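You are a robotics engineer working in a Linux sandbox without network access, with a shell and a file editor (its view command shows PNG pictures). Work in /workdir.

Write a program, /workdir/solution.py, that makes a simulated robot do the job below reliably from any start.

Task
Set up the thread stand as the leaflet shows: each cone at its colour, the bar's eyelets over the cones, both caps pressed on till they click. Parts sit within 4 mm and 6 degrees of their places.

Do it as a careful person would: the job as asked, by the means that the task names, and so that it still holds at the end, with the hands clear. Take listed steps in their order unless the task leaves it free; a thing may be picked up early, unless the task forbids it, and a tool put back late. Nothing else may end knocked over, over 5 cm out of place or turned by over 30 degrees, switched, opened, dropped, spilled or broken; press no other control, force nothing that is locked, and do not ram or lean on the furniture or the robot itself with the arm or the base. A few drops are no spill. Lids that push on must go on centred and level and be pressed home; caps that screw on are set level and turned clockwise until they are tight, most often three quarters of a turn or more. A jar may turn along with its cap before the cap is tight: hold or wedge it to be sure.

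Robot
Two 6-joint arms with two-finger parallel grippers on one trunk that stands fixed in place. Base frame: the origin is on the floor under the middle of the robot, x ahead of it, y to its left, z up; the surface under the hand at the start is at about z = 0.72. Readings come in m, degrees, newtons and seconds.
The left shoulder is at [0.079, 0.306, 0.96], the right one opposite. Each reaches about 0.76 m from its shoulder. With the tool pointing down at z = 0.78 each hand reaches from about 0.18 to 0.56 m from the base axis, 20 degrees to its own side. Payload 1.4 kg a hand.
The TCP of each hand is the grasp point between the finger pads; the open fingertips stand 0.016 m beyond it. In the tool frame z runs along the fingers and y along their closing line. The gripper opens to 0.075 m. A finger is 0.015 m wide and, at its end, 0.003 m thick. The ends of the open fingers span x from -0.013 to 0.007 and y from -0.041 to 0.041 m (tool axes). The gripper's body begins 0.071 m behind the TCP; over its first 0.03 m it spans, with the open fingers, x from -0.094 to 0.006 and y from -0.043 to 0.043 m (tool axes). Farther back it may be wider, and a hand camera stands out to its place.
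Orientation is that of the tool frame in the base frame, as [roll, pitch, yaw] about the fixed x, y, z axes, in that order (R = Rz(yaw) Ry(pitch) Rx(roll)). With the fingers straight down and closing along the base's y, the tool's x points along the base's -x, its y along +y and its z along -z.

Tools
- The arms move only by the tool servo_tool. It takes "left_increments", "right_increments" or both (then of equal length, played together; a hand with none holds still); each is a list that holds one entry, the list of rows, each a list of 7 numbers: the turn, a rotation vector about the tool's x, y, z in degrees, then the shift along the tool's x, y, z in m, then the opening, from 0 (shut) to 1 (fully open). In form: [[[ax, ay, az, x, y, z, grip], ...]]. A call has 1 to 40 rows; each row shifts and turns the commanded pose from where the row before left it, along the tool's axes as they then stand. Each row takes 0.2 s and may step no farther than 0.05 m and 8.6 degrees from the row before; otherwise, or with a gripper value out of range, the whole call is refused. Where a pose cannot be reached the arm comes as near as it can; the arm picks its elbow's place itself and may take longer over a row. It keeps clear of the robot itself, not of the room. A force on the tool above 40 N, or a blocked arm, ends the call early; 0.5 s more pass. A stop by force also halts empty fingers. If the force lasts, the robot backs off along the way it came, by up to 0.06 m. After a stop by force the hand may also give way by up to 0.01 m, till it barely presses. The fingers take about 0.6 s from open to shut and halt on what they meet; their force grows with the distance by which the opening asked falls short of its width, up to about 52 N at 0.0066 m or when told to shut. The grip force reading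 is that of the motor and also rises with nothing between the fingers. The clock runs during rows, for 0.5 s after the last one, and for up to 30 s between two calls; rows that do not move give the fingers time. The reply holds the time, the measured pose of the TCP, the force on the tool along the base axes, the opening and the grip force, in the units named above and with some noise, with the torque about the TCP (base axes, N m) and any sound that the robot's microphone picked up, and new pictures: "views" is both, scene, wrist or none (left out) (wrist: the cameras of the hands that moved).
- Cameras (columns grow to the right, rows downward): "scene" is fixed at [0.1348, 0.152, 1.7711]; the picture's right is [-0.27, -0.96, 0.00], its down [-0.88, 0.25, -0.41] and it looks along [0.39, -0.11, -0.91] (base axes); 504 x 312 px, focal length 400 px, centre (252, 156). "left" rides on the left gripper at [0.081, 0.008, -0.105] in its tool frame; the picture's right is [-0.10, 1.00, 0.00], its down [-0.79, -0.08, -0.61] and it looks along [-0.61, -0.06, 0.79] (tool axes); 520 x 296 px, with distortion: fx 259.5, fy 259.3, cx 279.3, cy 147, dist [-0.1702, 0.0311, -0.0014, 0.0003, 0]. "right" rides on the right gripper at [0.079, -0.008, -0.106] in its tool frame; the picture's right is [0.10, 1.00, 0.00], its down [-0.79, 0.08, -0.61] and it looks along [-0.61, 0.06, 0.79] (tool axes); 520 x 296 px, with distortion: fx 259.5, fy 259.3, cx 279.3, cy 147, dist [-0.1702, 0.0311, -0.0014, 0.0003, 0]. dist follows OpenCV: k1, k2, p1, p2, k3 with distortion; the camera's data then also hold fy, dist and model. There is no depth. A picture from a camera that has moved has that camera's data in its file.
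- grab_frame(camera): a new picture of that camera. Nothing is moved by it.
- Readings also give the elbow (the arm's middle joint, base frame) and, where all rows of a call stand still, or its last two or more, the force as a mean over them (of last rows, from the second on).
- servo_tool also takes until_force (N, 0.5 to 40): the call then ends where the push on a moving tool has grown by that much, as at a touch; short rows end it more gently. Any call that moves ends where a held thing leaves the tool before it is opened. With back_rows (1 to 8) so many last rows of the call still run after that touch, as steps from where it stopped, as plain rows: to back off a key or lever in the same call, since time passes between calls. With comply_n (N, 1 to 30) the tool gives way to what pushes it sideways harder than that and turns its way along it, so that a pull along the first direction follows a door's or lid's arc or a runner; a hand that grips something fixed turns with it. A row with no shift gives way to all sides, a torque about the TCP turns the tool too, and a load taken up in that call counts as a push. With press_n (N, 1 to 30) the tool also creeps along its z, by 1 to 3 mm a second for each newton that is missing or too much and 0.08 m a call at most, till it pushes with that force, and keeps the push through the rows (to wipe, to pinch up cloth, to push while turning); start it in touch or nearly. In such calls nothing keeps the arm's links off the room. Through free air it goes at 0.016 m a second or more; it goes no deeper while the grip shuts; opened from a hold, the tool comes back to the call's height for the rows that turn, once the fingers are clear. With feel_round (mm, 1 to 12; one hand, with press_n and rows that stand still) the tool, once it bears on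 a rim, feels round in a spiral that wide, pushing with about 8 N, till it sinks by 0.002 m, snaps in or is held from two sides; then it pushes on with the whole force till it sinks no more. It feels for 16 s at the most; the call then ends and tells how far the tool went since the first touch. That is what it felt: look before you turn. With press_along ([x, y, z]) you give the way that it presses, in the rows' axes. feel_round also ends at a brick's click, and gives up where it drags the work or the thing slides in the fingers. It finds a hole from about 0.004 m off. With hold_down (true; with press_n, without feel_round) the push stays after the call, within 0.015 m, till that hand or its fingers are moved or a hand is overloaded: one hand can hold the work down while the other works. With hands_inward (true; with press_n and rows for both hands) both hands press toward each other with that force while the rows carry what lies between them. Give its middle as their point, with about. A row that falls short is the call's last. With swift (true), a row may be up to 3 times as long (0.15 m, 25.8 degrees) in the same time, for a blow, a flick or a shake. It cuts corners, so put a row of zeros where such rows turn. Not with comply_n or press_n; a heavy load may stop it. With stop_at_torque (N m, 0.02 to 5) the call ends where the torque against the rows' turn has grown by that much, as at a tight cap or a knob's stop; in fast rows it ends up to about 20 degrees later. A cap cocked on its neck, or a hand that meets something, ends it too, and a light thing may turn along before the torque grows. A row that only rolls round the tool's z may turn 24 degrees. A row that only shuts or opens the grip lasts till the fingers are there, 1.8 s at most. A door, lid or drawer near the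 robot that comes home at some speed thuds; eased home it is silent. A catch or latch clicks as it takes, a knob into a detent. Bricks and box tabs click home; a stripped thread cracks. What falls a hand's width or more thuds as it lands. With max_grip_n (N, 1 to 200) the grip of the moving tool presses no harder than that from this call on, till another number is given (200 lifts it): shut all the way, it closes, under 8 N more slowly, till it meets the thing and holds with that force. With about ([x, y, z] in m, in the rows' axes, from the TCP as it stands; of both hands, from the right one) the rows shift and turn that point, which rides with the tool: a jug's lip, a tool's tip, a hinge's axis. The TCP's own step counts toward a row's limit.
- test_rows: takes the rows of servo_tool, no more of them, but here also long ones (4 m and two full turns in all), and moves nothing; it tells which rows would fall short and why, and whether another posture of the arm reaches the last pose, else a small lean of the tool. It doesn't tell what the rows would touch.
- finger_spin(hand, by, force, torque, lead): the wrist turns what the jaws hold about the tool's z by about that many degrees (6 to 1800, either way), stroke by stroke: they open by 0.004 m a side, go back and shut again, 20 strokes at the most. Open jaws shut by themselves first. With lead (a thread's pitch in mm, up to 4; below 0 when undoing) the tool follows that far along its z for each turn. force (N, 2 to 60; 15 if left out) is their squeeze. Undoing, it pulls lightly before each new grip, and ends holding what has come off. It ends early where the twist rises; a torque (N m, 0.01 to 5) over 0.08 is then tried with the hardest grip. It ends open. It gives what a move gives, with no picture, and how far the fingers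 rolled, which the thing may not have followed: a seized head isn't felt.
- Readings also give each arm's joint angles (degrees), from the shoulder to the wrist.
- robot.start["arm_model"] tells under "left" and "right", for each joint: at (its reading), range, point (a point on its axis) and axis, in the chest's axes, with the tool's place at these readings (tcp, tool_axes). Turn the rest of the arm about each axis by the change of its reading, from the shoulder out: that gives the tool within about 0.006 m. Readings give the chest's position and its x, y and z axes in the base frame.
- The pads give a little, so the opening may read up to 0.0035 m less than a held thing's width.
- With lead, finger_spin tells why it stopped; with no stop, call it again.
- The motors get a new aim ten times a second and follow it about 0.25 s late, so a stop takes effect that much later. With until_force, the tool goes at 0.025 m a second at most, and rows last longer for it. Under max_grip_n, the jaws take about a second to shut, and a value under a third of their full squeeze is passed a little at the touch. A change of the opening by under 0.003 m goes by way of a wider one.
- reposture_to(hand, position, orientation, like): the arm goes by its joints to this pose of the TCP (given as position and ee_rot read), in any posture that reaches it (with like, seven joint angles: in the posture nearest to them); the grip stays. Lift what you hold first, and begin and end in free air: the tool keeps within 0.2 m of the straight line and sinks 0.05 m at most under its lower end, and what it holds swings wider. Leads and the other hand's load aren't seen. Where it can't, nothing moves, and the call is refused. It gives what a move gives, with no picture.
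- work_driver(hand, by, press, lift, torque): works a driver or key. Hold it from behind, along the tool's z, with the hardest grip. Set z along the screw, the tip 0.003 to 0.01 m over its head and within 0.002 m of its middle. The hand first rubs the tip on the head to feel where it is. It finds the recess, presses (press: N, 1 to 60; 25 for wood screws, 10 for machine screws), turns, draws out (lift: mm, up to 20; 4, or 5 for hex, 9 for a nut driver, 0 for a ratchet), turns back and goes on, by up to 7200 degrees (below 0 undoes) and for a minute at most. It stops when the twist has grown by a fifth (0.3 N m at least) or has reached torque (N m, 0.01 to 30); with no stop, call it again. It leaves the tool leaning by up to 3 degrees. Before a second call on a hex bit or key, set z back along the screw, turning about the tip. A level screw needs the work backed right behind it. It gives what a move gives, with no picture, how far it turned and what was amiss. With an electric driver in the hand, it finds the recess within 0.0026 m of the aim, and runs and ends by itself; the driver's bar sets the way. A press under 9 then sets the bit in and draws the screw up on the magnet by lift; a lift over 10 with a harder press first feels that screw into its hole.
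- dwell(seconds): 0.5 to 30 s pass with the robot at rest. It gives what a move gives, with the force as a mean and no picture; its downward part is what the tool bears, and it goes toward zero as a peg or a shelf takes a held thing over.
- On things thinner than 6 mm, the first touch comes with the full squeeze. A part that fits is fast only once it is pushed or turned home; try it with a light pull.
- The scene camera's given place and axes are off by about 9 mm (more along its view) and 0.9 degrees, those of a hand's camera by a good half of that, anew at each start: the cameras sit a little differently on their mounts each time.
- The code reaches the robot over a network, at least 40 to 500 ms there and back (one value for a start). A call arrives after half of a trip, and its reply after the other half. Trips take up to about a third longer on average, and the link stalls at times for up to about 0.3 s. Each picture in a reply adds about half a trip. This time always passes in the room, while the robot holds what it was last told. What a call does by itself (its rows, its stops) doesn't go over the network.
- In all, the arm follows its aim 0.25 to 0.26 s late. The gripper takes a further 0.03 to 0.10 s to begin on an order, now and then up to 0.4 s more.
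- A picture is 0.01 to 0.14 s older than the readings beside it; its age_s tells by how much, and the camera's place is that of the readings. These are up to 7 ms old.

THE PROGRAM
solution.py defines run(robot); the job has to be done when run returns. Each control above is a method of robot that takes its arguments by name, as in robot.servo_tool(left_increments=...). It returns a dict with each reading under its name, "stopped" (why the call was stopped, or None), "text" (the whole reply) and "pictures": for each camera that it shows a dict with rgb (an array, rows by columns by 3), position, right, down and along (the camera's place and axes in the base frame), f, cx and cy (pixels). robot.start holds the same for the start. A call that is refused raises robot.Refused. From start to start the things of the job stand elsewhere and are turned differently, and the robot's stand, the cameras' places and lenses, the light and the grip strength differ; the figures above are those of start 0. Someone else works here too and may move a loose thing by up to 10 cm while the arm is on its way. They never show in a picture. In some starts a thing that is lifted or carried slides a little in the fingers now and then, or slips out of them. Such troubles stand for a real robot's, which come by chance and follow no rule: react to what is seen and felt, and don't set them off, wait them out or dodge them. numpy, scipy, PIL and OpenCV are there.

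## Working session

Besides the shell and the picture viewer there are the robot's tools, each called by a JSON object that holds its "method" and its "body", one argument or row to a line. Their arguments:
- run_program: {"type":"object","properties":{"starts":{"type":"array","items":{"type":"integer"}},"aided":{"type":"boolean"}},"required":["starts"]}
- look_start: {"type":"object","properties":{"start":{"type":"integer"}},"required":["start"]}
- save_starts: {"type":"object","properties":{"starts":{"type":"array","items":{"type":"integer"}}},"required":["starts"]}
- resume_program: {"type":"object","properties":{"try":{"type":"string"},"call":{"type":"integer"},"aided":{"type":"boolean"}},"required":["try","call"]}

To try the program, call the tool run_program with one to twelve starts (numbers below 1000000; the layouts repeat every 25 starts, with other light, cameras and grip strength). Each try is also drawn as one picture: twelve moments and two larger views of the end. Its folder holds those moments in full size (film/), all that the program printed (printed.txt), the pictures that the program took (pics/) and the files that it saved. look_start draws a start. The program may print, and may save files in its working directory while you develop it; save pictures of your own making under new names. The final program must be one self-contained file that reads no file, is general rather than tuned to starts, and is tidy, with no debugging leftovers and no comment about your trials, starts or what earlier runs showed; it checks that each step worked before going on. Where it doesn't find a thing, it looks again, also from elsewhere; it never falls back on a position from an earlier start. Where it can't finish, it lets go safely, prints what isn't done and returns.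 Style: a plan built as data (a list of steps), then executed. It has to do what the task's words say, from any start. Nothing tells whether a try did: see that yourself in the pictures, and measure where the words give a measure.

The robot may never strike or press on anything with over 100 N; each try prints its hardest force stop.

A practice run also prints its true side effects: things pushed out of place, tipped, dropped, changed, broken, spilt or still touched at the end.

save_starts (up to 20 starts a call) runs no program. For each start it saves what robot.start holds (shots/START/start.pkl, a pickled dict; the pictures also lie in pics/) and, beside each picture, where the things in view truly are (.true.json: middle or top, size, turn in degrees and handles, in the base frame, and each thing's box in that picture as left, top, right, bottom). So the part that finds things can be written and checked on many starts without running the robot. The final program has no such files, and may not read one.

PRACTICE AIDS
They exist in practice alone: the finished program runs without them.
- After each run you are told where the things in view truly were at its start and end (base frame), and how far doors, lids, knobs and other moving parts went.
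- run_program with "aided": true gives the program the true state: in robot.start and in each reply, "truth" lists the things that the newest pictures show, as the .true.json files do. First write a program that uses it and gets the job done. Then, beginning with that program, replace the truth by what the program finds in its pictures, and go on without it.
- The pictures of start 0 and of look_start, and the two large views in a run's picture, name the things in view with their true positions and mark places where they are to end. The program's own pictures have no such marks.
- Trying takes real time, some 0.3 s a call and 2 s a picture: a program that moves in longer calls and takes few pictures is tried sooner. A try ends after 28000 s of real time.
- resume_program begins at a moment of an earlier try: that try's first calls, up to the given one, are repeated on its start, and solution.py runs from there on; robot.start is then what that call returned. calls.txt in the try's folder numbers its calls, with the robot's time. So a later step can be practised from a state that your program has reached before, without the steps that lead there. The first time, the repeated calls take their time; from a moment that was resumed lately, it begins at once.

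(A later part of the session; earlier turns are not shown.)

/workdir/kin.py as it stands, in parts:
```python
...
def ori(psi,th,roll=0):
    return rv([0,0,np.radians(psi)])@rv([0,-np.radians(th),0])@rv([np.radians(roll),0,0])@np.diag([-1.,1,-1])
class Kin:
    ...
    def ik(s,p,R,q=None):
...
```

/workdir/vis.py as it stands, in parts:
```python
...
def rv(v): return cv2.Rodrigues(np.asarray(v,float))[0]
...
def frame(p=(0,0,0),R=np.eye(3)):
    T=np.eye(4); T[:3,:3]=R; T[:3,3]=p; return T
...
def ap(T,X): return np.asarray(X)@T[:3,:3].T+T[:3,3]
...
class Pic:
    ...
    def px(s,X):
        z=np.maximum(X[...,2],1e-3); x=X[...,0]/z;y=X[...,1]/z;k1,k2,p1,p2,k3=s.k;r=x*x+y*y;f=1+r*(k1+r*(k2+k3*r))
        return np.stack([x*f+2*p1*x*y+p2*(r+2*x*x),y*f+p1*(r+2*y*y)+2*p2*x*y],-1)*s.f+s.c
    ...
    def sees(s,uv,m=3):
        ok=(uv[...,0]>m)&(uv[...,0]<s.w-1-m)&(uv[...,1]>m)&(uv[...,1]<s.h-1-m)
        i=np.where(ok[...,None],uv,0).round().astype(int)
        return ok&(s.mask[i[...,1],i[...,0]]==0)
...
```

```bash
cd /workdir; d=$(ls -d runs/* | tail -1); grep -E "^(R[ABCDd]|pose)" $d/out.txt | awk '/^pose/{print; next}{sub(/deg.*/,""); if($1!=p)printf "\n%s",$1; p=$1; $1="";$2=""; printf "%s",$0}'; grep Rpress $d/out.txt; tail -18 $d/out.txt | cut -c1-110
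```

```text
pose [ 0.47 -0.02  0.86] 5.782544959593559e-08 [34.34 40.38 78.29 36.32 90.    0.  ] [-0.    0.58  1.35 -1.94 -0.   -0.  ]

RA  [-0.3 -1. -0.1]  [-0.2 0.5 -0.7]  [0.9 0.8 1.2]  [ 0.3 -0.3 0.3]
RB  [ 0.3 -0.2 -0.5]  [-1.2 -1. -0.6]  [-0.5 -0. -1.1]  [ 0.6 -0.5 1.5]
RC0  [ -1.8 -2.9 -10.8]
RC  [1.2 0.7 0.7]  [ 1.3 -0.3 -0.8]  [-1. -0.3 -2. ]  [-0.7 -0.1 0.3]  [-0.7 0.5 0.2]
RD  [ 0.2 -0. 1. ]  [-1.1 -0.2 -3.1]  [1.3 0.5 3. ]  [-0.5 -1.2 -2.4]
Rdown  [-0.37 -0.18 -1.31]  [-0.13 0.05 -0.21]  [ 0.52 -0.02 0.68]  [0.37 0.22 0.26]  [ 0.54 -0.33 1.25]  [-0.38 0.32 1.23]pose [0.5  0.1  0.86] 2.6779732924972736e-08 [42.28 51.64 63.94 24.41 90.   -0.  ] [ 0.    0.54  1.32 -1.86  0.    0.  ]

RA  [-0.3 -0.6 0.7]  [-1.1 -0. -1.6]  [-0.5 0.1 -1.3]  [ 1. -0.1 2.3]
RB  [-1.1 -1.6 -3.6]  [-0.1 0.9 -0.9]  [ 0.2 -0.4 1.6]  [-1. -0.7 -1.2]
RC0  [-1.9 -0.6 -5.4]
RC  [-1.5 -0.9 -4.8]  [-0.4 0.3 -0.7]  [-0.6 0.5 0.9]  [-0.3 1. 1.3]  [-0.8 -0.3 -3.3]
RD  [-1.1 -1.9 -6.3]  [-0.3 0.2 1.7]  [-0.8 1.1 -0.8]  [-0.5 -0. 0.5]
Rdown  [-0.28 -0.18 1.5 ]  [-0.14 -0.15 3.69]  [-0.3 0.09 2.58]  [0.75 1.04 5.07]  [0.81 1.39 4.66]  [1.07 1.45 5.45]pose [0.55 0.05 0.96] 5.142796999368926e-07 [35.54 46.62 52.71 35.67 90.   -0.  ] [ 0.   -0.35  2.91 -2.55  0.    0.  ]

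RA  [ 0.3 -0.8 -3.2]  [-0.3 -0.8 -1.7]  [-0.3 0.3 1.8]  [ 0.4 -0.1 0.3]
RB  [-0.4 0.9 -1.2]  [-0.8 -0.5 -1.6]  [1. 0.2 7. ]  [-0.2 0.1 -4.7]
RC0  [-0.5 0.8 10.2]
RC  [-1.6 0.1 -7.5]  [-0.1 -1.6 1. ]  [-1.1 -0.2 -2.3]  [-1.4 -0.9 -3.4]  [-1.3 -0.3 -2. ]
RD  [-2.5 -0.9 -2. ]  [ 2.2 -0.3 4.4]  [-0.1 0.4 -3.5]  [ 0.4 0.1 -1.1]
Rdown  [0.45 0.84 1.51]  [0.02 0.98 2.11]  [-0.6 -0.06 1.12]  [-0.5 -0.29 0.33]  [-0.49 0.19 1.75]  [-1.26 0.09 0.06]pose [ 0.5  -0.25  0.8 ] 7.735155818644479e-07 [  6.48  34.99 102.52  17.49  90.     0.  ] [ 0.    1.18  0.7  -1.88  0.   -0.  ]

RA  [-1.1 -0.6 -1.1]  [-1. -0.3 -0.2]  [-0.2 0.3 -1. ]  [ 0.9 -0.2 1.4]
RB  [-0.8 -0.4 -0.1]  [-1.3 -1.4 -2. ]  [-0.6 0.3 -0.6]  [1.3 0. 1.1]
RC0  [-0.4 0.2 -0.2]
RC  [-0.6 -0.3 -0.6]  [-0.6 0. -0.6]  [ 0.6 0.7 -0.3]  [ 0.3 0.6 -0.3]  [-0.9 -0.7 -0.7]
RD  [-0.4 -0.5 -0.6]  [-1.2 -0.3 -0.7]  [ 0.2 0.8 -0.2]  [-0.9 -0.6 -2.1]
Rdown  [ 1.24 0.8 -0.41]  [ 1.28 -0.19 0.78]  [0.44 0.52 0.97]  [ 1.21 -0.18 1.66]  [1.29 0.53 1.84]  [1.08 0.54 2.42]Rpress 0.745 [ 442.9 -310.2  750.7] [-0.19  0.97 -0.12  0.07 -0.63 -0.6 ] [-0.7, 0.8, 2.4] [-0.05, 0.07, -0.07] None
Rpress 0.741 [ 442.4 -310.4  746.4] [-0.17  0.95 -0.17  0.02 -0.67 -0.67] [-0.1, 1.7, 2.1] [-0.02, 0.07, -0.1] None
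Rpress 0.737 [ 442.3 -310.3  741.5] [-0.17  0.77 -0.11  0.05 -0.62 -0.59] [-0.9, 0.4, 2.3] [-0.01, 0.03, -0.07] None
Rpress 0.733 [ 441.7 -310.2  739.7] [-0.18  1.28 -0.16 -0.5  -0.63 -0.6 ] [-2.6, -0.2, 5.3] [0.0, 0.08, -0.04] None
Rpress 0.729 [ 441.7 -310.6  739.2] [-0.12  2.   -0.16 -1.23 -0.6  -0.54] [-4.2, 0.8, 9.1] [-0.02, 0.11, -0.05] None
Rpress 0.725 [ 441.7 -310.8  738.8] [-0.08  2.75 -0.17 -1.96 -0.58 -0.51] [-6.8, 0.5, 13.1] [-0.03, 0.12, -0.09] None
Rpress 0.721 [ 441.7 -310.7  738.4] [-0.1   3.5  -0.2  -2.69 -0.59 -0.52] [-9.6, 0.2, 17.6] [-0.03, 0.16, -0.08] None
Rpress 0.717 [ 441.8 -310.9  738. ] [-0.08  4.25 -0.22 -3.42 -0.63 -0.59] [-10.3, 0.7, 22.4] [-0.02, 0.2, -0.12] None
Rpress 0.713 [ 441.8 -310.9  737.7] [-0.08  5.04 -0.28 -4.14 -0.63 -0.59] [-12.9, 1.3, 24.7] [-0.02, 0.21, -0.1] None
Rpress 0.709 [ 441.8 -311.   737.1] [-0.06  5.75 -0.25 -4.99 -0.62 -0.58] [-15.3, 0.7, 30.4] [-0.02, 0.22, -0.08] None
Rpress 0.705 [ 441.8 -310.4  736.4] [-0.15  6.46 -0.34 -5.61 -0.62 -0.57] [-18.4, 1.1, 33.7] [0.0, 0.24, -0.02] None
Rpress 0.701 [ 439.  -308.8  739.4] [-0.23  8.14 -0.42 -7.92 -0.32 -0.72] [-1.7, 0.3, 4.0] [0.01, 0.14, -0.01] stopped in row 2 (right hand): the force on the tool passed its limit at 40 N (the readings are from after the stop); the commanded pose is now the measured one
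Rdown mm [1.08 0.54 2.42] deg [ 0.02 -0.23 -0.22  0.25 -0.1   0.  ]
right t 203.1 cmd [ 0.44 -0.31  0.78] err [-1.7  0.8 -4.3] [-0.1  0.5 -0.6] F [6.2, 1.1, -3.3] q [-1.4, 25.7, 
Rpress 0.745 [ 442.9 -310.2  750.7] [-0.19  0.97 -0.12  0.07 -0.63 -0.6 ] [-0.7, 0.8, 2.4] [-0.05, 0.07, -0.07
Rpress 0.741 [ 442.4 -310.4  746.4] [-0.17  0.95 -0.17  0.02 -0.67 -0.67] [-0.1, 1.7, 2.1] [-0.02, 0.07, -0.1]
Rpress 0.737 [ 442.3 -310.3  741.5] [-0.17  0.77 -0.11  0.05 -0.62 -0.59] [-0.9, 0.4, 2.3] [-0.01, 0.03, -0.07
Rpress 0.733 [ 441.7 -310.2  739.7] [-0.18  1.28 -0.16 -0.5  -0.63 -0.6 ] [-2.6, -0.2, 5.3] [0.0, 0.08, -0.04]
Rpress 0.729 [ 441.7 -310.6  739.2] [-0.12  2.   -0.16 -1.23 -0.6  -0.54] [-4.2, 0.8, 9.1] [-0.02, 0.11, -0.05
Rpress 0.725 [ 441.7 -310.8  738.8] [-0.08  2.75 -0.17 -1.96 -0.58 -0.51] [-6.8, 0.5, 13.1] [-0.03, 0.12, -0.0
Rpress 0.721 [ 441.7 -310.7  738.4] [-0.1   3.5  -0.2  -2.69 -0.59 -0.52] [-9.6, 0.2, 17.6] [-0.03, 0.16, -0.0
Rpress 0.717 [ 441.8 -310.9  738. ] [-0.08  4.25 -0.22 -3.42 -0.63 -0.59] [-10.3, 0.7, 22.4] [-0.02, 0.2, -0.1
Rpress 0.713 [ 441.8 -310.9  737.7] [-0.08  5.04 -0.28 -4.14 -0.63 -0.59] [-12.9, 1.3, 24.7] [-0.02, 0.21, -0.
Rpress 0.709 [ 441.8 -311.   737.1] [-0.06  5.75 -0.25 -4.99 -0.62 -0.58] [-15.3, 0.7, 30.4] [-0.02, 0.22, -0.
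Rpress 0.705 [ 441.8 -310.4  736.4] [-0.15  6.46 -0.34 -5.61 -0.62 -0.57] [-18.4, 1.1, 33.7] [0.0, 0.24, -0.02
Rpress 0.701 [ 439.  -308.8  739.4] [-0.23  8.14 -0.42 -7.92 -0.32 -0.72] [-1.7, 0.3, 4.0] [0.01, 0.14, -0.01]
right t 218.9 cmd [ 0.44 -0.31  0.85] err [-2.5  1.4 24.8] [ 0.1  0.9 -0.5] F [0.6, -0.3, -3.4] q [-1.5, 11.6,
right t 220.8 cmd [ 0.58 -0.24  0.85] err [-3.3 -4.1 32.7] [-0.2  0.7 -1.5] F [-8.4, -1.2, 1.8] q [0.8, 27.2, 
right t 222.2 cmd [ 0.58 -0.24  0.81] err [ 5.5 -4.  40.5] [-0.2 -0.5 -1.5] F [-0.7, -0.5, 3.3] q [0.8, 33.4, 
right t 223.3 cmd [ 0.58 -0.24  0.85] err [-2.4 -3.8 18.4] [-0.2  1.5 -1.4] F [0.7, -0.8, -4.4] q [0.9, 29.4, 
```

```bash
cd /workdir; cat > leaf0.py <<'E'
from vis import *; import pickle
from scipy.optimize import minimize
np.set_printoptions(suppress=True,linewidth=170,precision=2)
D=[d for d in pickle.load(open('cal2.pkl','rb')) if d['run']=='005_start14']
def plane(x):
    a=np.radians(x[1]); return frame((x[0]/1000,0,0),rv([0,0,np.radians(x[2])])@np.array([[0,-1,0],[np.cos(a),0,np.sin(a)],[-np.sin(a),0,np.cos(a)]]).T)
def rect(d,x,res):
    u,v=np.meshgrid(np.arange(-.25,.25,res),np.arange(.36,-.02,-res)); X=ap(d['T']@plane(x),np.stack([u,v,0*u],-1)); p=d['pic']; uv=p.px(X)
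    return cv2.remap(p.rgb,uv.astype(np.float32),None,cv2.INTER_CUBIC).astype(np.float32),p.sees(uv,6)&(X[...,2]>.02),X[...,2]
def cost(x):
    A=[];M=[]
    for d in D[::5]:
        a,m,_=rect(d,x,.002); g=a.mean(2); g=cv2.GaussianBlur(g,(0,0),1)-cv2.GaussianBlur(g,(0,0),4); m=cv2.erode(m.astype(np.uint8),np.ones((9,9)))>0; m[:40]=0;m[165:]=0;m[:,:45]=0;m[:,-45:]=0; A.append(g*m);M.append(m)
    A=np.array(A);n=np.sum(M,0); return -((A.sum(0)**2-(A**2).sum(0)).sum())/((A**2).sum(0)*(n-1)).sum()
b=min([(cost((x,a,y)),x,a,y) for x in (80,86,92) for a in (50,55,60,65) for y in (0,)]); s=minimize(cost,b[1:],method='Nelder-Mead',options=dict(maxfev=90,initial_simplex=np.array(b[1:])+np.r_[np.zeros((1,3)),np.eye(3)*2])); print(b,s.x,s.fun)
acc=0;ws=0
for d in D:
    a,m,z=rect(d,s.x,.0004); w=m/np.maximum(z,.05)**4; acc=acc+a*w[...,None]; ws=ws+w
im=(acc/(ws[...,None]+1e-9)*1.3).clip(0,255).astype(np.uint8)
cv2.imwrite('v/a.png',im[...,::-1])
E
python3 leaf0.py
```

```text
(np.float64(-0.9563556852144208), 86, 60, 0) [87.45 59.91 -0.19] -0.9827443936281314
```

View /workdir/v/a.png

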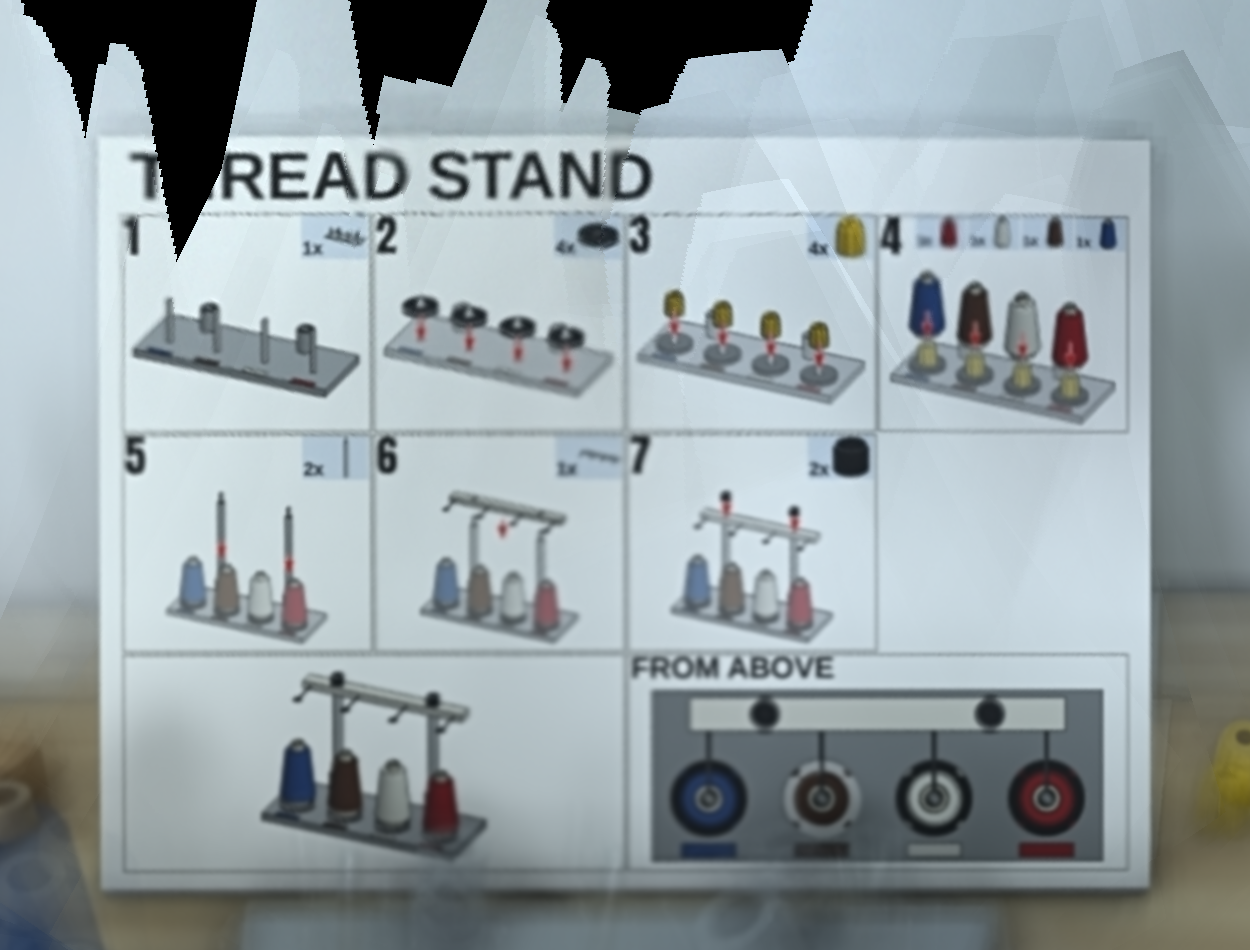

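```bash
cd /workdir
cat > t3.py <<'E'
from kin import *
r=pickle.load(open('shots/0/start.pkl','rb')); k=Kin(r,'right')
def ok(p,R):
    best=None
    for q0 in ([20,40,60,30,90,0],[30,50,40,50,60,40]):
        q,e=k.ik(np.array(p),R,np.radians(q0))
        if e<1e-4 and q[2]>np.radians(20): return np.degrees(q).round()
    return None
print('bar: max socket x for TCP y, tilt, roll   (z=0.93)')
for y in (-0.1,-0.05,0.0,0.05,0.1):
    out=[]
    for th in (0,15,30,45):
        x=.4
        while ok((x,y,.93),ori(90,th)) is not None: x+=.005
        out.append(round(x-.005,3))
    print(y,out,ok((out[2],y,.93),ori(90,30)))
print('radial reach from yaw axis')
for z in (.737,.75,.82,.87,.95):
    out=[]
    for th in (0,20,30,40,45,50,55,60,70,80):
        x=.4
        while ok((x,-.3,z),ori(0,th)) is not None: x+=.004
        out.append(round(x-.064,3))
    print(z,out)
E
python3 t3.py; python3 - <<'E'
import json,glob
for f in sorted(glob.glob('/workdir/shots/*/pics/*.true.json')):
    for t in json.load(open(f))['things']:
        if 'base' in t['name'] or 'leaf' in t['name'] or 'block' in t['name'] or 'rack' in t['name']: print(f.split('/')[3],t['name'],t['centre'],t['size'],t['yaw'])
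E
```

```text
bar: max socket x for TCP y, tilt, roll   (z=0.93)
-0.1 [0.47, 0.51, 0.535, 0.56] [ 18.  58.  30.  82.  62. -69.]
-0.05 [0.435, 0.485, 0.525, 0.555] [ 24.  63.  21.  83.  63. -63.]
0.0 [0.395, 0.46, 0.5, 0.54] [ 30.  59.  29.  76.  64. -56.]
0.05 [0.395, 0.42, 0.475, 0.52] [ 36.  61.  24.  76.  66. -50.]
0.1 [0.395, 0.395, 0.44, 0.495] [ 43.  63.  21.  74.  69. -43.]
radial reach from yaw axis
0.737 [0.488, 0.576, 0.616, 0.656, 0.672, 0.688, 0.704, 0.716, 0.336, 0.336]
0.75 [0.488, 0.572, 0.616, 0.656, 0.672, 0.688, 0.704, 0.716, 0.336, 0.336]
0.82 [0.48, 0.564, 0.608, 0.648, 0.668, 0.688, 0.704, 0.72, 0.744, 0.336]
0.87 [0.464, 0.552, 0.596, 0.64, 0.66, 0.68, 0.7, 0.716, 0.744, 0.336]
0.95 [0.416, 0.52, 0.568, 0.612, 0.636, 0.656, 0.68, 0.696, 0.732, 0.756]
```

```bash
cd /workdir && ls -la && cat kin.py && cat vis.py
```

```text
total 227920
drwxr-xr-x  8 agent agent      4096 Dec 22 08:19 .
drwxr-xr-x 22 root  root       4096 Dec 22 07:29 ..
drwxr-xr-x  2 agent agent      4096 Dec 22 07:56 __pycache__
-rw-r--r--  1 agent agent      2186 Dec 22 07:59 ba0.pkl
-rw-r--r--  1 agent agent      4941 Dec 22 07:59 ba0.py
-rw-r--r--  1 agent agent 116627081 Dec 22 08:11 cal1.pkl
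-rw-r--r--  1 agent agent      1228 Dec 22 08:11 cal1.py
-rw-r--r--  1 agent agent 116627115 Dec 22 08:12 cal2.pkl
-rw-r--r--  1 agent agent      1125 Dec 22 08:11 cal2.py
-rw-r--r--  1 agent agent      2392 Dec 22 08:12 cal3.py
-rw-r--r--  1 agent agent       683 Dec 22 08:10 fing.pkl
-rw-r--r--  1 agent agent      3075 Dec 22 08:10 fing.py
-rw-r--r--  1 agent agent      1228 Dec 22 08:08 fr.py
-rw-r--r--  1 agent agent      3046 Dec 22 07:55 kin.py
-rw-r--r--  1 agent agent      1485 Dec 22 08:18 leaf0.py
-rw-r--r--  1 agent agent      1155 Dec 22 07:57 lv.py
drwxr-xr-x  2 agent agent      4096 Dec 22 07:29 pics
drwxr-xr-x  8 agent agent      4096 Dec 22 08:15 runs
drwxr-xr-x 27 agent agent      4096 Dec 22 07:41 shots
-rw-r--r--  1 agent agent      3105 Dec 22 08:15 solution.py
drwxr-xr-x  3 agent agent      4096 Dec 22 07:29 start0
-rw-r--r--  1 agent agent       537 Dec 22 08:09 t1.py
-rw-r--r--  1 agent agent       893 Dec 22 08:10 t2.py
-rw-r--r--  1 agent agent       842 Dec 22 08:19 t3.py
-rw-r--r--  1 agent agent       735 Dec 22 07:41 tab.py
-rw-r--r--  1 agent agent       762 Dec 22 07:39 up.py
drwxr-xr-x  2 agent agent      4096 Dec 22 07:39 v
-rw-r--r--  1 agent agent      8858 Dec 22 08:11 vis.py
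import numpy as np, pickle
from scipy.spatial.transform import Rotation as Rot
ACT=[0,1,3,4,5,6]
def rv(v): return Rot.from_rotvec(v).as_matrix()
def lg(R): return Rot.from_matrix(R).as_rotvec()
def ori(psi,th,roll=0):
    return rv([0,0,np.radians(psi)])@rv([0,-np.radians(th),0])@rv([np.radians(roll),0,0])@np.diag([-1.,1,-1])
class Kin:
    def __init__(s,start,hand):
        m=start['arm_model'][hand]; s.hand=hand
        s.q0=np.radians(m['at'])[ACT]; s.rng=np.radians(m['range'])[ACT]
        s.pt=np.array(m['point'])[ACT]+start['chest position']; s.ax=np.array(m['axis'])[ACT]
        s.ax/=np.linalg.norm(s.ax,axis=1)[:,None]
        s.p0=np.array(m['tcp'])+start['chest position']; s.R0=Rot.from_matrix(np.array(m['tool_axes']).T).as_matrix()
    def fk(s,q,full=False):
        R=np.eye(3); t=np.zeros(3); A=[];P=[]
        for i in range(6):
            A.append(R@s.ax[i]); P.append(R@s.pt[i]+t)
            Ri=rv(s.ax[i]*(q[i]-s.q0[i])); t=t+R@(s.pt[i]-Ri@s.pt[i]); R=R@Ri
        p=R@s.p0+t
        if full: return p,R@s.R0,np.array(A),np.array(P)
        return p,R@s.R0
    def ik(s,p,R,q=None):
        q=(s.q0 if q is None else q).copy()
        for _ in range(60):
            pp,RR,A,P=s.fk(q,True)
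            e=np.r_[p-pp,0.2*lg(R@RR.T)]
            if np.abs(e).max()<1e-5: break
            J=np.r_[np.cross(A,pp-P).T,0.2*A.T]
            dq=np.linalg.solve(J.T@J+1e-5*np.eye(6),J.T@e); dq*=min(1,0.4/np.abs(dq).max())
            q=np.clip(q+dq,s.rng[:,0],s.rng[:,1])
        return q,np.abs(e).max()
    def az(s,p): return np.degrees(np.arctan2(p[1]-s.pt[0][1],p[0]-s.pt[0][0]))
def pose(r,h): return np.array(r[h+'_position']),Rot.from_euler('xyz',r[h+'_ee_rot'],degrees=True).as_matrix()
def joints(r,h): return np.radians(r[h+'_joint angles'])[ACT]
class Log:
    def __init__(s,robot): s.r=robot; s.start=robot.start; s.Refused=robot.Refused; s.log=[('start',{},robot.start)]
    def __getattr__(s,n):
        f=getattr(s.r,n)
        def g(**k):
            r=f(**k); s.log.append((n,k,r)); return r
        return g
    def save(s,f='log.pkl'): pickle.dump(s.log,open(f,'wb'))
class Arm:
    def __init__(s,robot,h):
        s.r=robot; s.h=h; s.k=Kin(robot.start,h); s.p,s.R=pose(robot.start,h); s.g=1.; s.last=robot.start
    def go(s,p,R=None,g=None,step=0.03,hold=0,**kw):
        p=np.array(p,float); R=s.R if R is None else R; g=s.g if g is None else g
        w=lg(s.R.T@R); n=int(max(1,np.ceil(np.linalg.norm(p-s.p)/step),np.ceil(np.degrees(np.linalg.norm(w))/7)))
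        rows=[];Rc=s.R
        for i in range(n):
            rows.append([*np.degrees(w/n),*(Rc.T@(p-s.p)/n),g]); Rc=Rc@rv(w/n)
        rows+=[[0,0,0,0,0,0,g]]*hold
        r=s.r.servo_tool(**{s.h+'_increments':[[[float(x) for x in a] for a in rows]]},**kw)
        s.p,s.R,s.g=p,R,g; s.last=r
        pm,Rm=pose(r,s.h)
        r['cmd']=(p,R)
        print(s.h,'t',r['time'],'cmd',p.round(4),'err',(1000*(pm-p)).round(1),np.degrees(lg(Rm@R.T)).round(1),'F',r[s.h+'_wrist_force'],'q',r[s.h+'_joint angles'],r['stopped'])
        return r
import numpy as np, cv2
from scipy.spatial.transform import Rotation as Rot
def rv(v): return cv2.Rodrigues(np.asarray(v,float))[0]
def lg(R): return Rot.from_matrix(R).as_rotvec()
def frame(p=(0,0,0),R=np.eye(3)):
    T=np.eye(4); T[:3,:3]=R; T[:3,3]=p; return T
def inv(T): return frame(-T[:3,:3].T@T[:3,3],T[:3,:3].T)
def ap(T,X): return np.asarray(X)@T[:3,:3].T+T[:3,3]
def tw(d): return frame(d[:3],rv(d[3:]))
def untw(T): return np.r_[T[:3,3],lg(T[:3,:3])]
class Pic:
    def __init__(s,p):
        s.rgb=p['rgb']; s.im=p['rgb'].astype(np.float32); s.h,s.w=s.im.shape[:2]
        s.f=np.array([p['f'],p.get('fy',p['f'])]); s.c=np.array([p['cx'],p['cy']]); s.k=np.array(p.get('dist',np.zeros(5)),float)
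        s.T=frame(p['position'],Rot.from_matrix(np.c_[p['right'],p['down'],p['along']]).as_matrix())
        s.mask=np.zeros((s.h,s.w),np.uint8)
    def px(s,X):
        z=np.maximum(X[...,2],1e-3); x=X[...,0]/z;y=X[...,1]/z;k1,k2,p1,p2,k3=s.k;r=x*x+y*y;f=1+r*(k1+r*(k2+k3*r))
        return np.stack([x*f+2*p1*x*y+p2*(r+2*x*x),y*f+p1*(r+2*y*y)+2*p2*x*y],-1)*s.f+s.c
    def ray(s,uv):
        uv=np.asarray(uv,float); x=(uv-s.c)/s.f
        for _ in range(25):
            X=np.concatenate([x,np.ones(x.shape[:-1]+(1,))],-1); x=x+(uv-s.px(X))/s.f
        return np.concatenate([x,np.ones(x.shape[:-1]+(1,))],-1)
    def at(s,uv,im=None):
        im=s.im if im is None else im; u=uv.reshape(len(uv),-1,2).astype(np.float32)
        return cv2.remap(im,u,None,cv2.INTER_CUBIC,borderMode=cv2.BORDER_REPLICATE).reshape(uv.shape[:-1]+im.shape[2:])
    def sees(s,uv,m=3):
        ok=(uv[...,0]>m)&(uv[...,0]<s.w-1-m)&(uv[...,1]>m)&(uv[...,1]<s.h-1-m)
        i=np.where(ok[...,None],uv,0).round().astype(int)
        return ok&(s.mask[i[...,1],i[...,0]]==0)
class Shape:
    def __init__(s): s.X=[];s.D=[];s.flanks=[];s.cones=[];s.boxes=[]
    def line(s,a,b,n):
        a,b=np.array(a,float),np.array(b,float); s.X+=list(a+(b-a)*((np.arange(n)+.5)/n)[:,None]); s.D+=[(b-a)/np.linalg.norm(b-a)]*n
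    def rect(s,x0,x1,y0,y1,z,nx,ny):
        s.line((x0,y0,z),(x1,y0,z),nx);s.line((x1,y0,z),(x1,y1,z),ny);s.line((x1,y1,z),(x0,y1,z),nx);s.line((x0,y1,z),(x0,y0,z),ny)
    def ring(s,x,y,z,r,n):
        a=np.arange(n)*2*np.pi/n; s.X+=list(np.c_[x+r*np.cos(a),y+r*np.sin(a),z+0*a]); s.D+=list(np.c_[-np.sin(a),np.cos(a),0*a])
    def cone(s,x,y,r0,z0,r1,z1,n=0):
        s.cones.append((x,y,r0,z0,r1,z1))
        if n: s.flanks.append((x,y,r0,z0,r1,z1,n))
    def edges(s,eye):
        X=[np.reshape(s.X,(-1,3))];D=[np.reshape(s.D,(-1,3))]
        for x,y,r0,z0,r1,z1,n in s.flanks:
            d=eye[:2]-(x,y); c=(r0+(r1-r0)/(z1-z0)*(eye[2]-z0))/np.hypot(*d)
            for sg in (1,-1):
                a=np.arctan2(d[1],d[0])+sg*np.arccos(np.clip(c,-1,1)); u=np.array([np.cos(a),np.sin(a)])
                A=np.r_[(x,y)+r0*u,z0];B=np.r_[(x,y)+r1*u,z1]
                X.append(A+(B-A)*((np.arange(n)+.5)/n)[:,None]); D.append(np.tile(sg*(B-A)/np.linalg.norm(B-A),(n,1)))
        return np.concatenate(X),np.concatenate(D)
    def hides(s,eye,X,m):
        hid=np.zeros(len(X),bool); V=eye-X; V=np.where(np.abs(V)<1e-9,1e-9,V)
        for lo,hi in s.boxes:
            a=(np.array(lo)-m-X)/V;b=(np.array(hi)+m-X)/V
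            hid|=np.maximum(np.minimum(a,b).max(1),0)<np.minimum(np.maximum(a,b).min(1),1)
        for x,y,r0,z0,r1,z1 in s.cones:
            a=(z0-m-X[:,2])/V[:,2];b=(z1+m-X[:,2])/V[:,2]; t0=np.maximum(np.minimum(a,b),0);t1=np.minimum(np.maximum(a,b),1)
            k=(r1-r0)/(z1-z0); r=r0+m+k*(X[:,2]-z0); dr=k*V[:,2]; P=X[:,:2]-(x,y)
            A=(V[:,:2]**2).sum(1)-dr**2;B=(P*V[:,:2]).sum(1)-r*dr;C=(P**2).sum(1)-r*r
            f=[A*t*t+2*B*t+C for t in (t0,t1,np.clip(-B/np.maximum(A,1e-12),t0,t1))]
            hid|=(t0<t1)&(np.min(f,0)<0)
        return hid
def outline(pic,shape,T,others=()):
    """T: object in camera"""
    eye=inv(T)[:3,3]; X,D=shape.edges(eye); Xc=ap(T,X); uv=pic.px(Xc)
    ok=(Xc[:,2]>0.02)&pic.sees(uv)&~shape.hides(eye,X,-0.0003)
    for o,To in others: Ti=inv(To); ok&=~o.hides(Ti[:3,3],ap(Ti,Xc),0.002)
    t=pic.px(ap(T,X+1e-4*D))-uv; t/=np.linalg.norm(t,axis=1)[:,None]+1e-12
    return X,uv,np.c_[-t[:,1],t[:,0]],ok
def peaks(pic,uv,n,R):
    s=np.arange(-R-1.5,R+1.51,0.5); t=np.c_[n[:,1],-n[:,0]]
    P=uv[:,None,None]+s[None,:,None,None]*n[:,None,None]+np.array([-1,0,1])[None,None,:,None]*t[:,None,None]
    v=pic.at(P).mean(2); g=v[:,3:]-v[:,:-3]; g=np.sqrt((g*g).sum(2)); sc=(s[3:]+s[:-3])/2
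    a,b,c=g[:,:-2],g[:,1:-1],g[:,2:]; pk=(b>a)&(b>=c)
    return sc[1:-1]+np.where(pk,0.25*(a-c)/np.minimum(a-2*b+c,-1e-6),0),np.where(pk,b,0)
def jac(pic,T,X,n):
    """d(normal offset)/d(twist of the object, applied on its own axes)"""
    u=pic.px(ap(T,X)); J=np.stack([((pic.px(ap(T,X+1e-5*e))-u)*n).sum(1)/1e-5 for e in np.eye(3)],1)
    return np.c_[J,np.cross(X,J)]
def pick(d,g,pred,sig):
    w=np.minimum(g/12,1)**2*np.sqrt(np.minimum(g/40,1))*np.exp(-0.5*((d-pred[:,None])/sig)**2); W=w.sum(1)
    return (w*d).sum(1)/(W+1e-9),W/(W+0.15)
def fit(pic,shape,T0,C,sigs=(6,4,2.5,1.5,1,0.7),others=(),T=None):
    T=T0 if T is None else T; L=np.linalg.inv(C)
    for sig in sigs:
        X,uv,n,ok=outline(pic,shape,T,others)
        if ok.sum()<6: return T,np.zeros((6,6)),0,0
        X,uv,n=X[ok],uv[ok],n[ok]; d,g=peaks(pic,uv,n,np.ceil(2.5*sig)); J=jac(pic,T,X,n); x=np.zeros(6); x0=untw(inv(T)@T0)
        for _ in range(4):
            m,w=pick(d,g,J@x,sig); H=(J.T*w)@J/sig**2
            x=np.linalg.solve(H+L,(J.T*w)@m/sig**2+L@x0)
        T=T@tw(x)
    return T,H,w.mean(),len(w)
def draw(pic,items,s=2,flip=True):
    im=cv2.resize(pic.rgb[...,::-1],None,fx=s,fy=s,interpolation=cv2.INTER_CUBIC)
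    for shape,T,*o in items:
        X,uv,n,ok=outline(pic,shape,T,*o)
        for u in uv[ok]: cv2.circle(im,tuple(np.round(((u+.5)*s-.5)*8).astype(int)),int(6),(0,255,0),-1,cv2.LINE_AA,3)
    return np.ascontiguousarray(im[::-1,::-1]) if flip else im
def base(g):
    s=Shape(); g={k:v/1000 for k,v in g.items()}; zt=g['zt']
    s.rect(g['x0'],g['x1'],-g['y'],g['y'],zt,20,50); s.boxes.append(((g['x0'],-g['y'],0),(g['x1'],g['y'],zt)))
    for y in (.1125,.0375,-.0375,-.1125):
        s.rect(g['lx0'],g['lx1'],y-g['ly'],y+g['ly'],zt+g['lz'],3,10)
        s.cone(0,y,g['sr'],zt+.004,g['sr'],g['sz'],10); s.cone(0,y,g['sr'],g['sz'],g['tr'],g['tz'],1); s.ring(0,y,g['tz'],g['tr'],0+1)
    for y in (.075,-.075):
        s.cone(g['kx'],y,g['kr'],zt,g['kr'],g['kz'],6); s.ring(g['kx'],y,g['kz'],g['kr'],20); s.ring(g['kx'],y,g['kz'],g['ki'],14); s.ring(g['kx'],y,zt,g['kr'],20)
    return s
G=dict(x0=-41,x1=72,y=150,zt=12,lx0=-38.5,lx1=-29,ly=17,lz=0.3,sr=4,sz=78,tr=2,tz=82,kx=56.5,kr=13,kz=47,ki=8)
FV=np.array([(-54.9,2.7,-40.7),(-17.85,.15,.75),(-4.5,.1,15.7),(6.2,0,15.6),(6.75,2.7,15.9),(6.9,7.45,-11.6),(7.15,23.2,-49.8)])/1000
def fingers(o):
    s=Shape()
    for sg in (1,-1):
        P=(FV+[0,o/2,0])*[1,sg,1]
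        for k,n in enumerate((10,8,4,2,10,14)):
            a,b=P[k],P[k+1]; s.line(a+(b-a)*.06,b-(b-a)*.06,n)
    return s
def finger_mask(pic,Tct,o,grow=2):
    m=np.zeros((pic.h,pic.w),np.uint8)
    P=np.r_[FV,[(.0075,.024,-.06),(0,.028,-.075),(-.09,.02,-.075),(-.09,.004,-.07)]]+[0,o/2,0]
    body=np.array([(.007,-.05,-.056),(.007,.05,-.056),(.007,.07,-.1),(.007,-.07,-.1)])
    for Q in (P,P*[1,-1,1],body):
        Q=np.concatenate([np.linspace(a,b,5) for a,b in zip(Q,np.roll(Q,-1,0))])
        cv2.fillPoly(m,[np.round(pic.px(ap(Tct,Q))).astype(np.int32)],1)
    return cv2.dilate(m,np.ones((2*grow+1,)*2,np.uint8))
def edge_maps(pic,spread):
    im=cv2.GaussianBlur(pic.im,(0,0),0.8); gx=cv2.Sobel(im,cv2.CV_32F,1,0)/8; gy=cv2.Sobel(im,cv2.CV_32F,0,1)/8
    a,b,c=(gx*gx).sum(2),(gx*gy).sum(2),(gy*gy).sum(2); mag=np.sqrt(a+c); th=0.5*np.arctan2(2*b,a-c)
    s=np.minimum(mag/10,1)*(pic.mask==0); out=[]
    for k in range(8):
        e=(s*np.cos(th-k*np.pi/8)**8).astype(np.float32)
        if spread>1: e=cv2.dilate(e,np.ones((spread,spread),np.uint8))
        out.append(cv2.GaussianBlur(e,(0,0),spread/3))
    return np.array(out)
def search(pic,shape,T0,C,N=3000,top=5,spread=5,others=(),sigs=(3,2,1.2,.7)):
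    X,uv,n,ok=outline(pic,shape,T0,others); ok=~shape.hides(inv(T0)[:3,3],X,-.0003); X=X[ok][::2]; n=n[ok][::2]
    E=edge_maps(pic,spread); k=np.round(np.arctan2(n[:,1],n[:,0])/(np.pi/8)).astype(int)%8
    d=np.random.default_rng(0).multivariate_normal(np.zeros(6),C,N,method='eigh'); Rs=Rot.from_rotvec(d[:,3:]).as_matrix()
    u=pic.px(ap(T0,X@Rs.transpose(0,2,1)+d[:,None,:3])); ok=pic.sees(u); i=np.where(ok[...,None],u,0).round().astype(int)
    sc=((E[k,i[...,1],i[...,0]]-0.35)*ok).sum(1)
    res=[fit(pic,shape,T0,C,sigs,others,T0@tw(d[j])) for j in np.argsort(-sc)[:top]]
    return max(res,key=lambda r:(r[2]-.35)*r[3])
def adj(T):
    A=np.zeros((6,6)); R=T[:3,:3]; A[:3,:3]=A[3:,3:]=R; A[:3,3:]=np.cross(T[:3,3],R.T).T; return A
```

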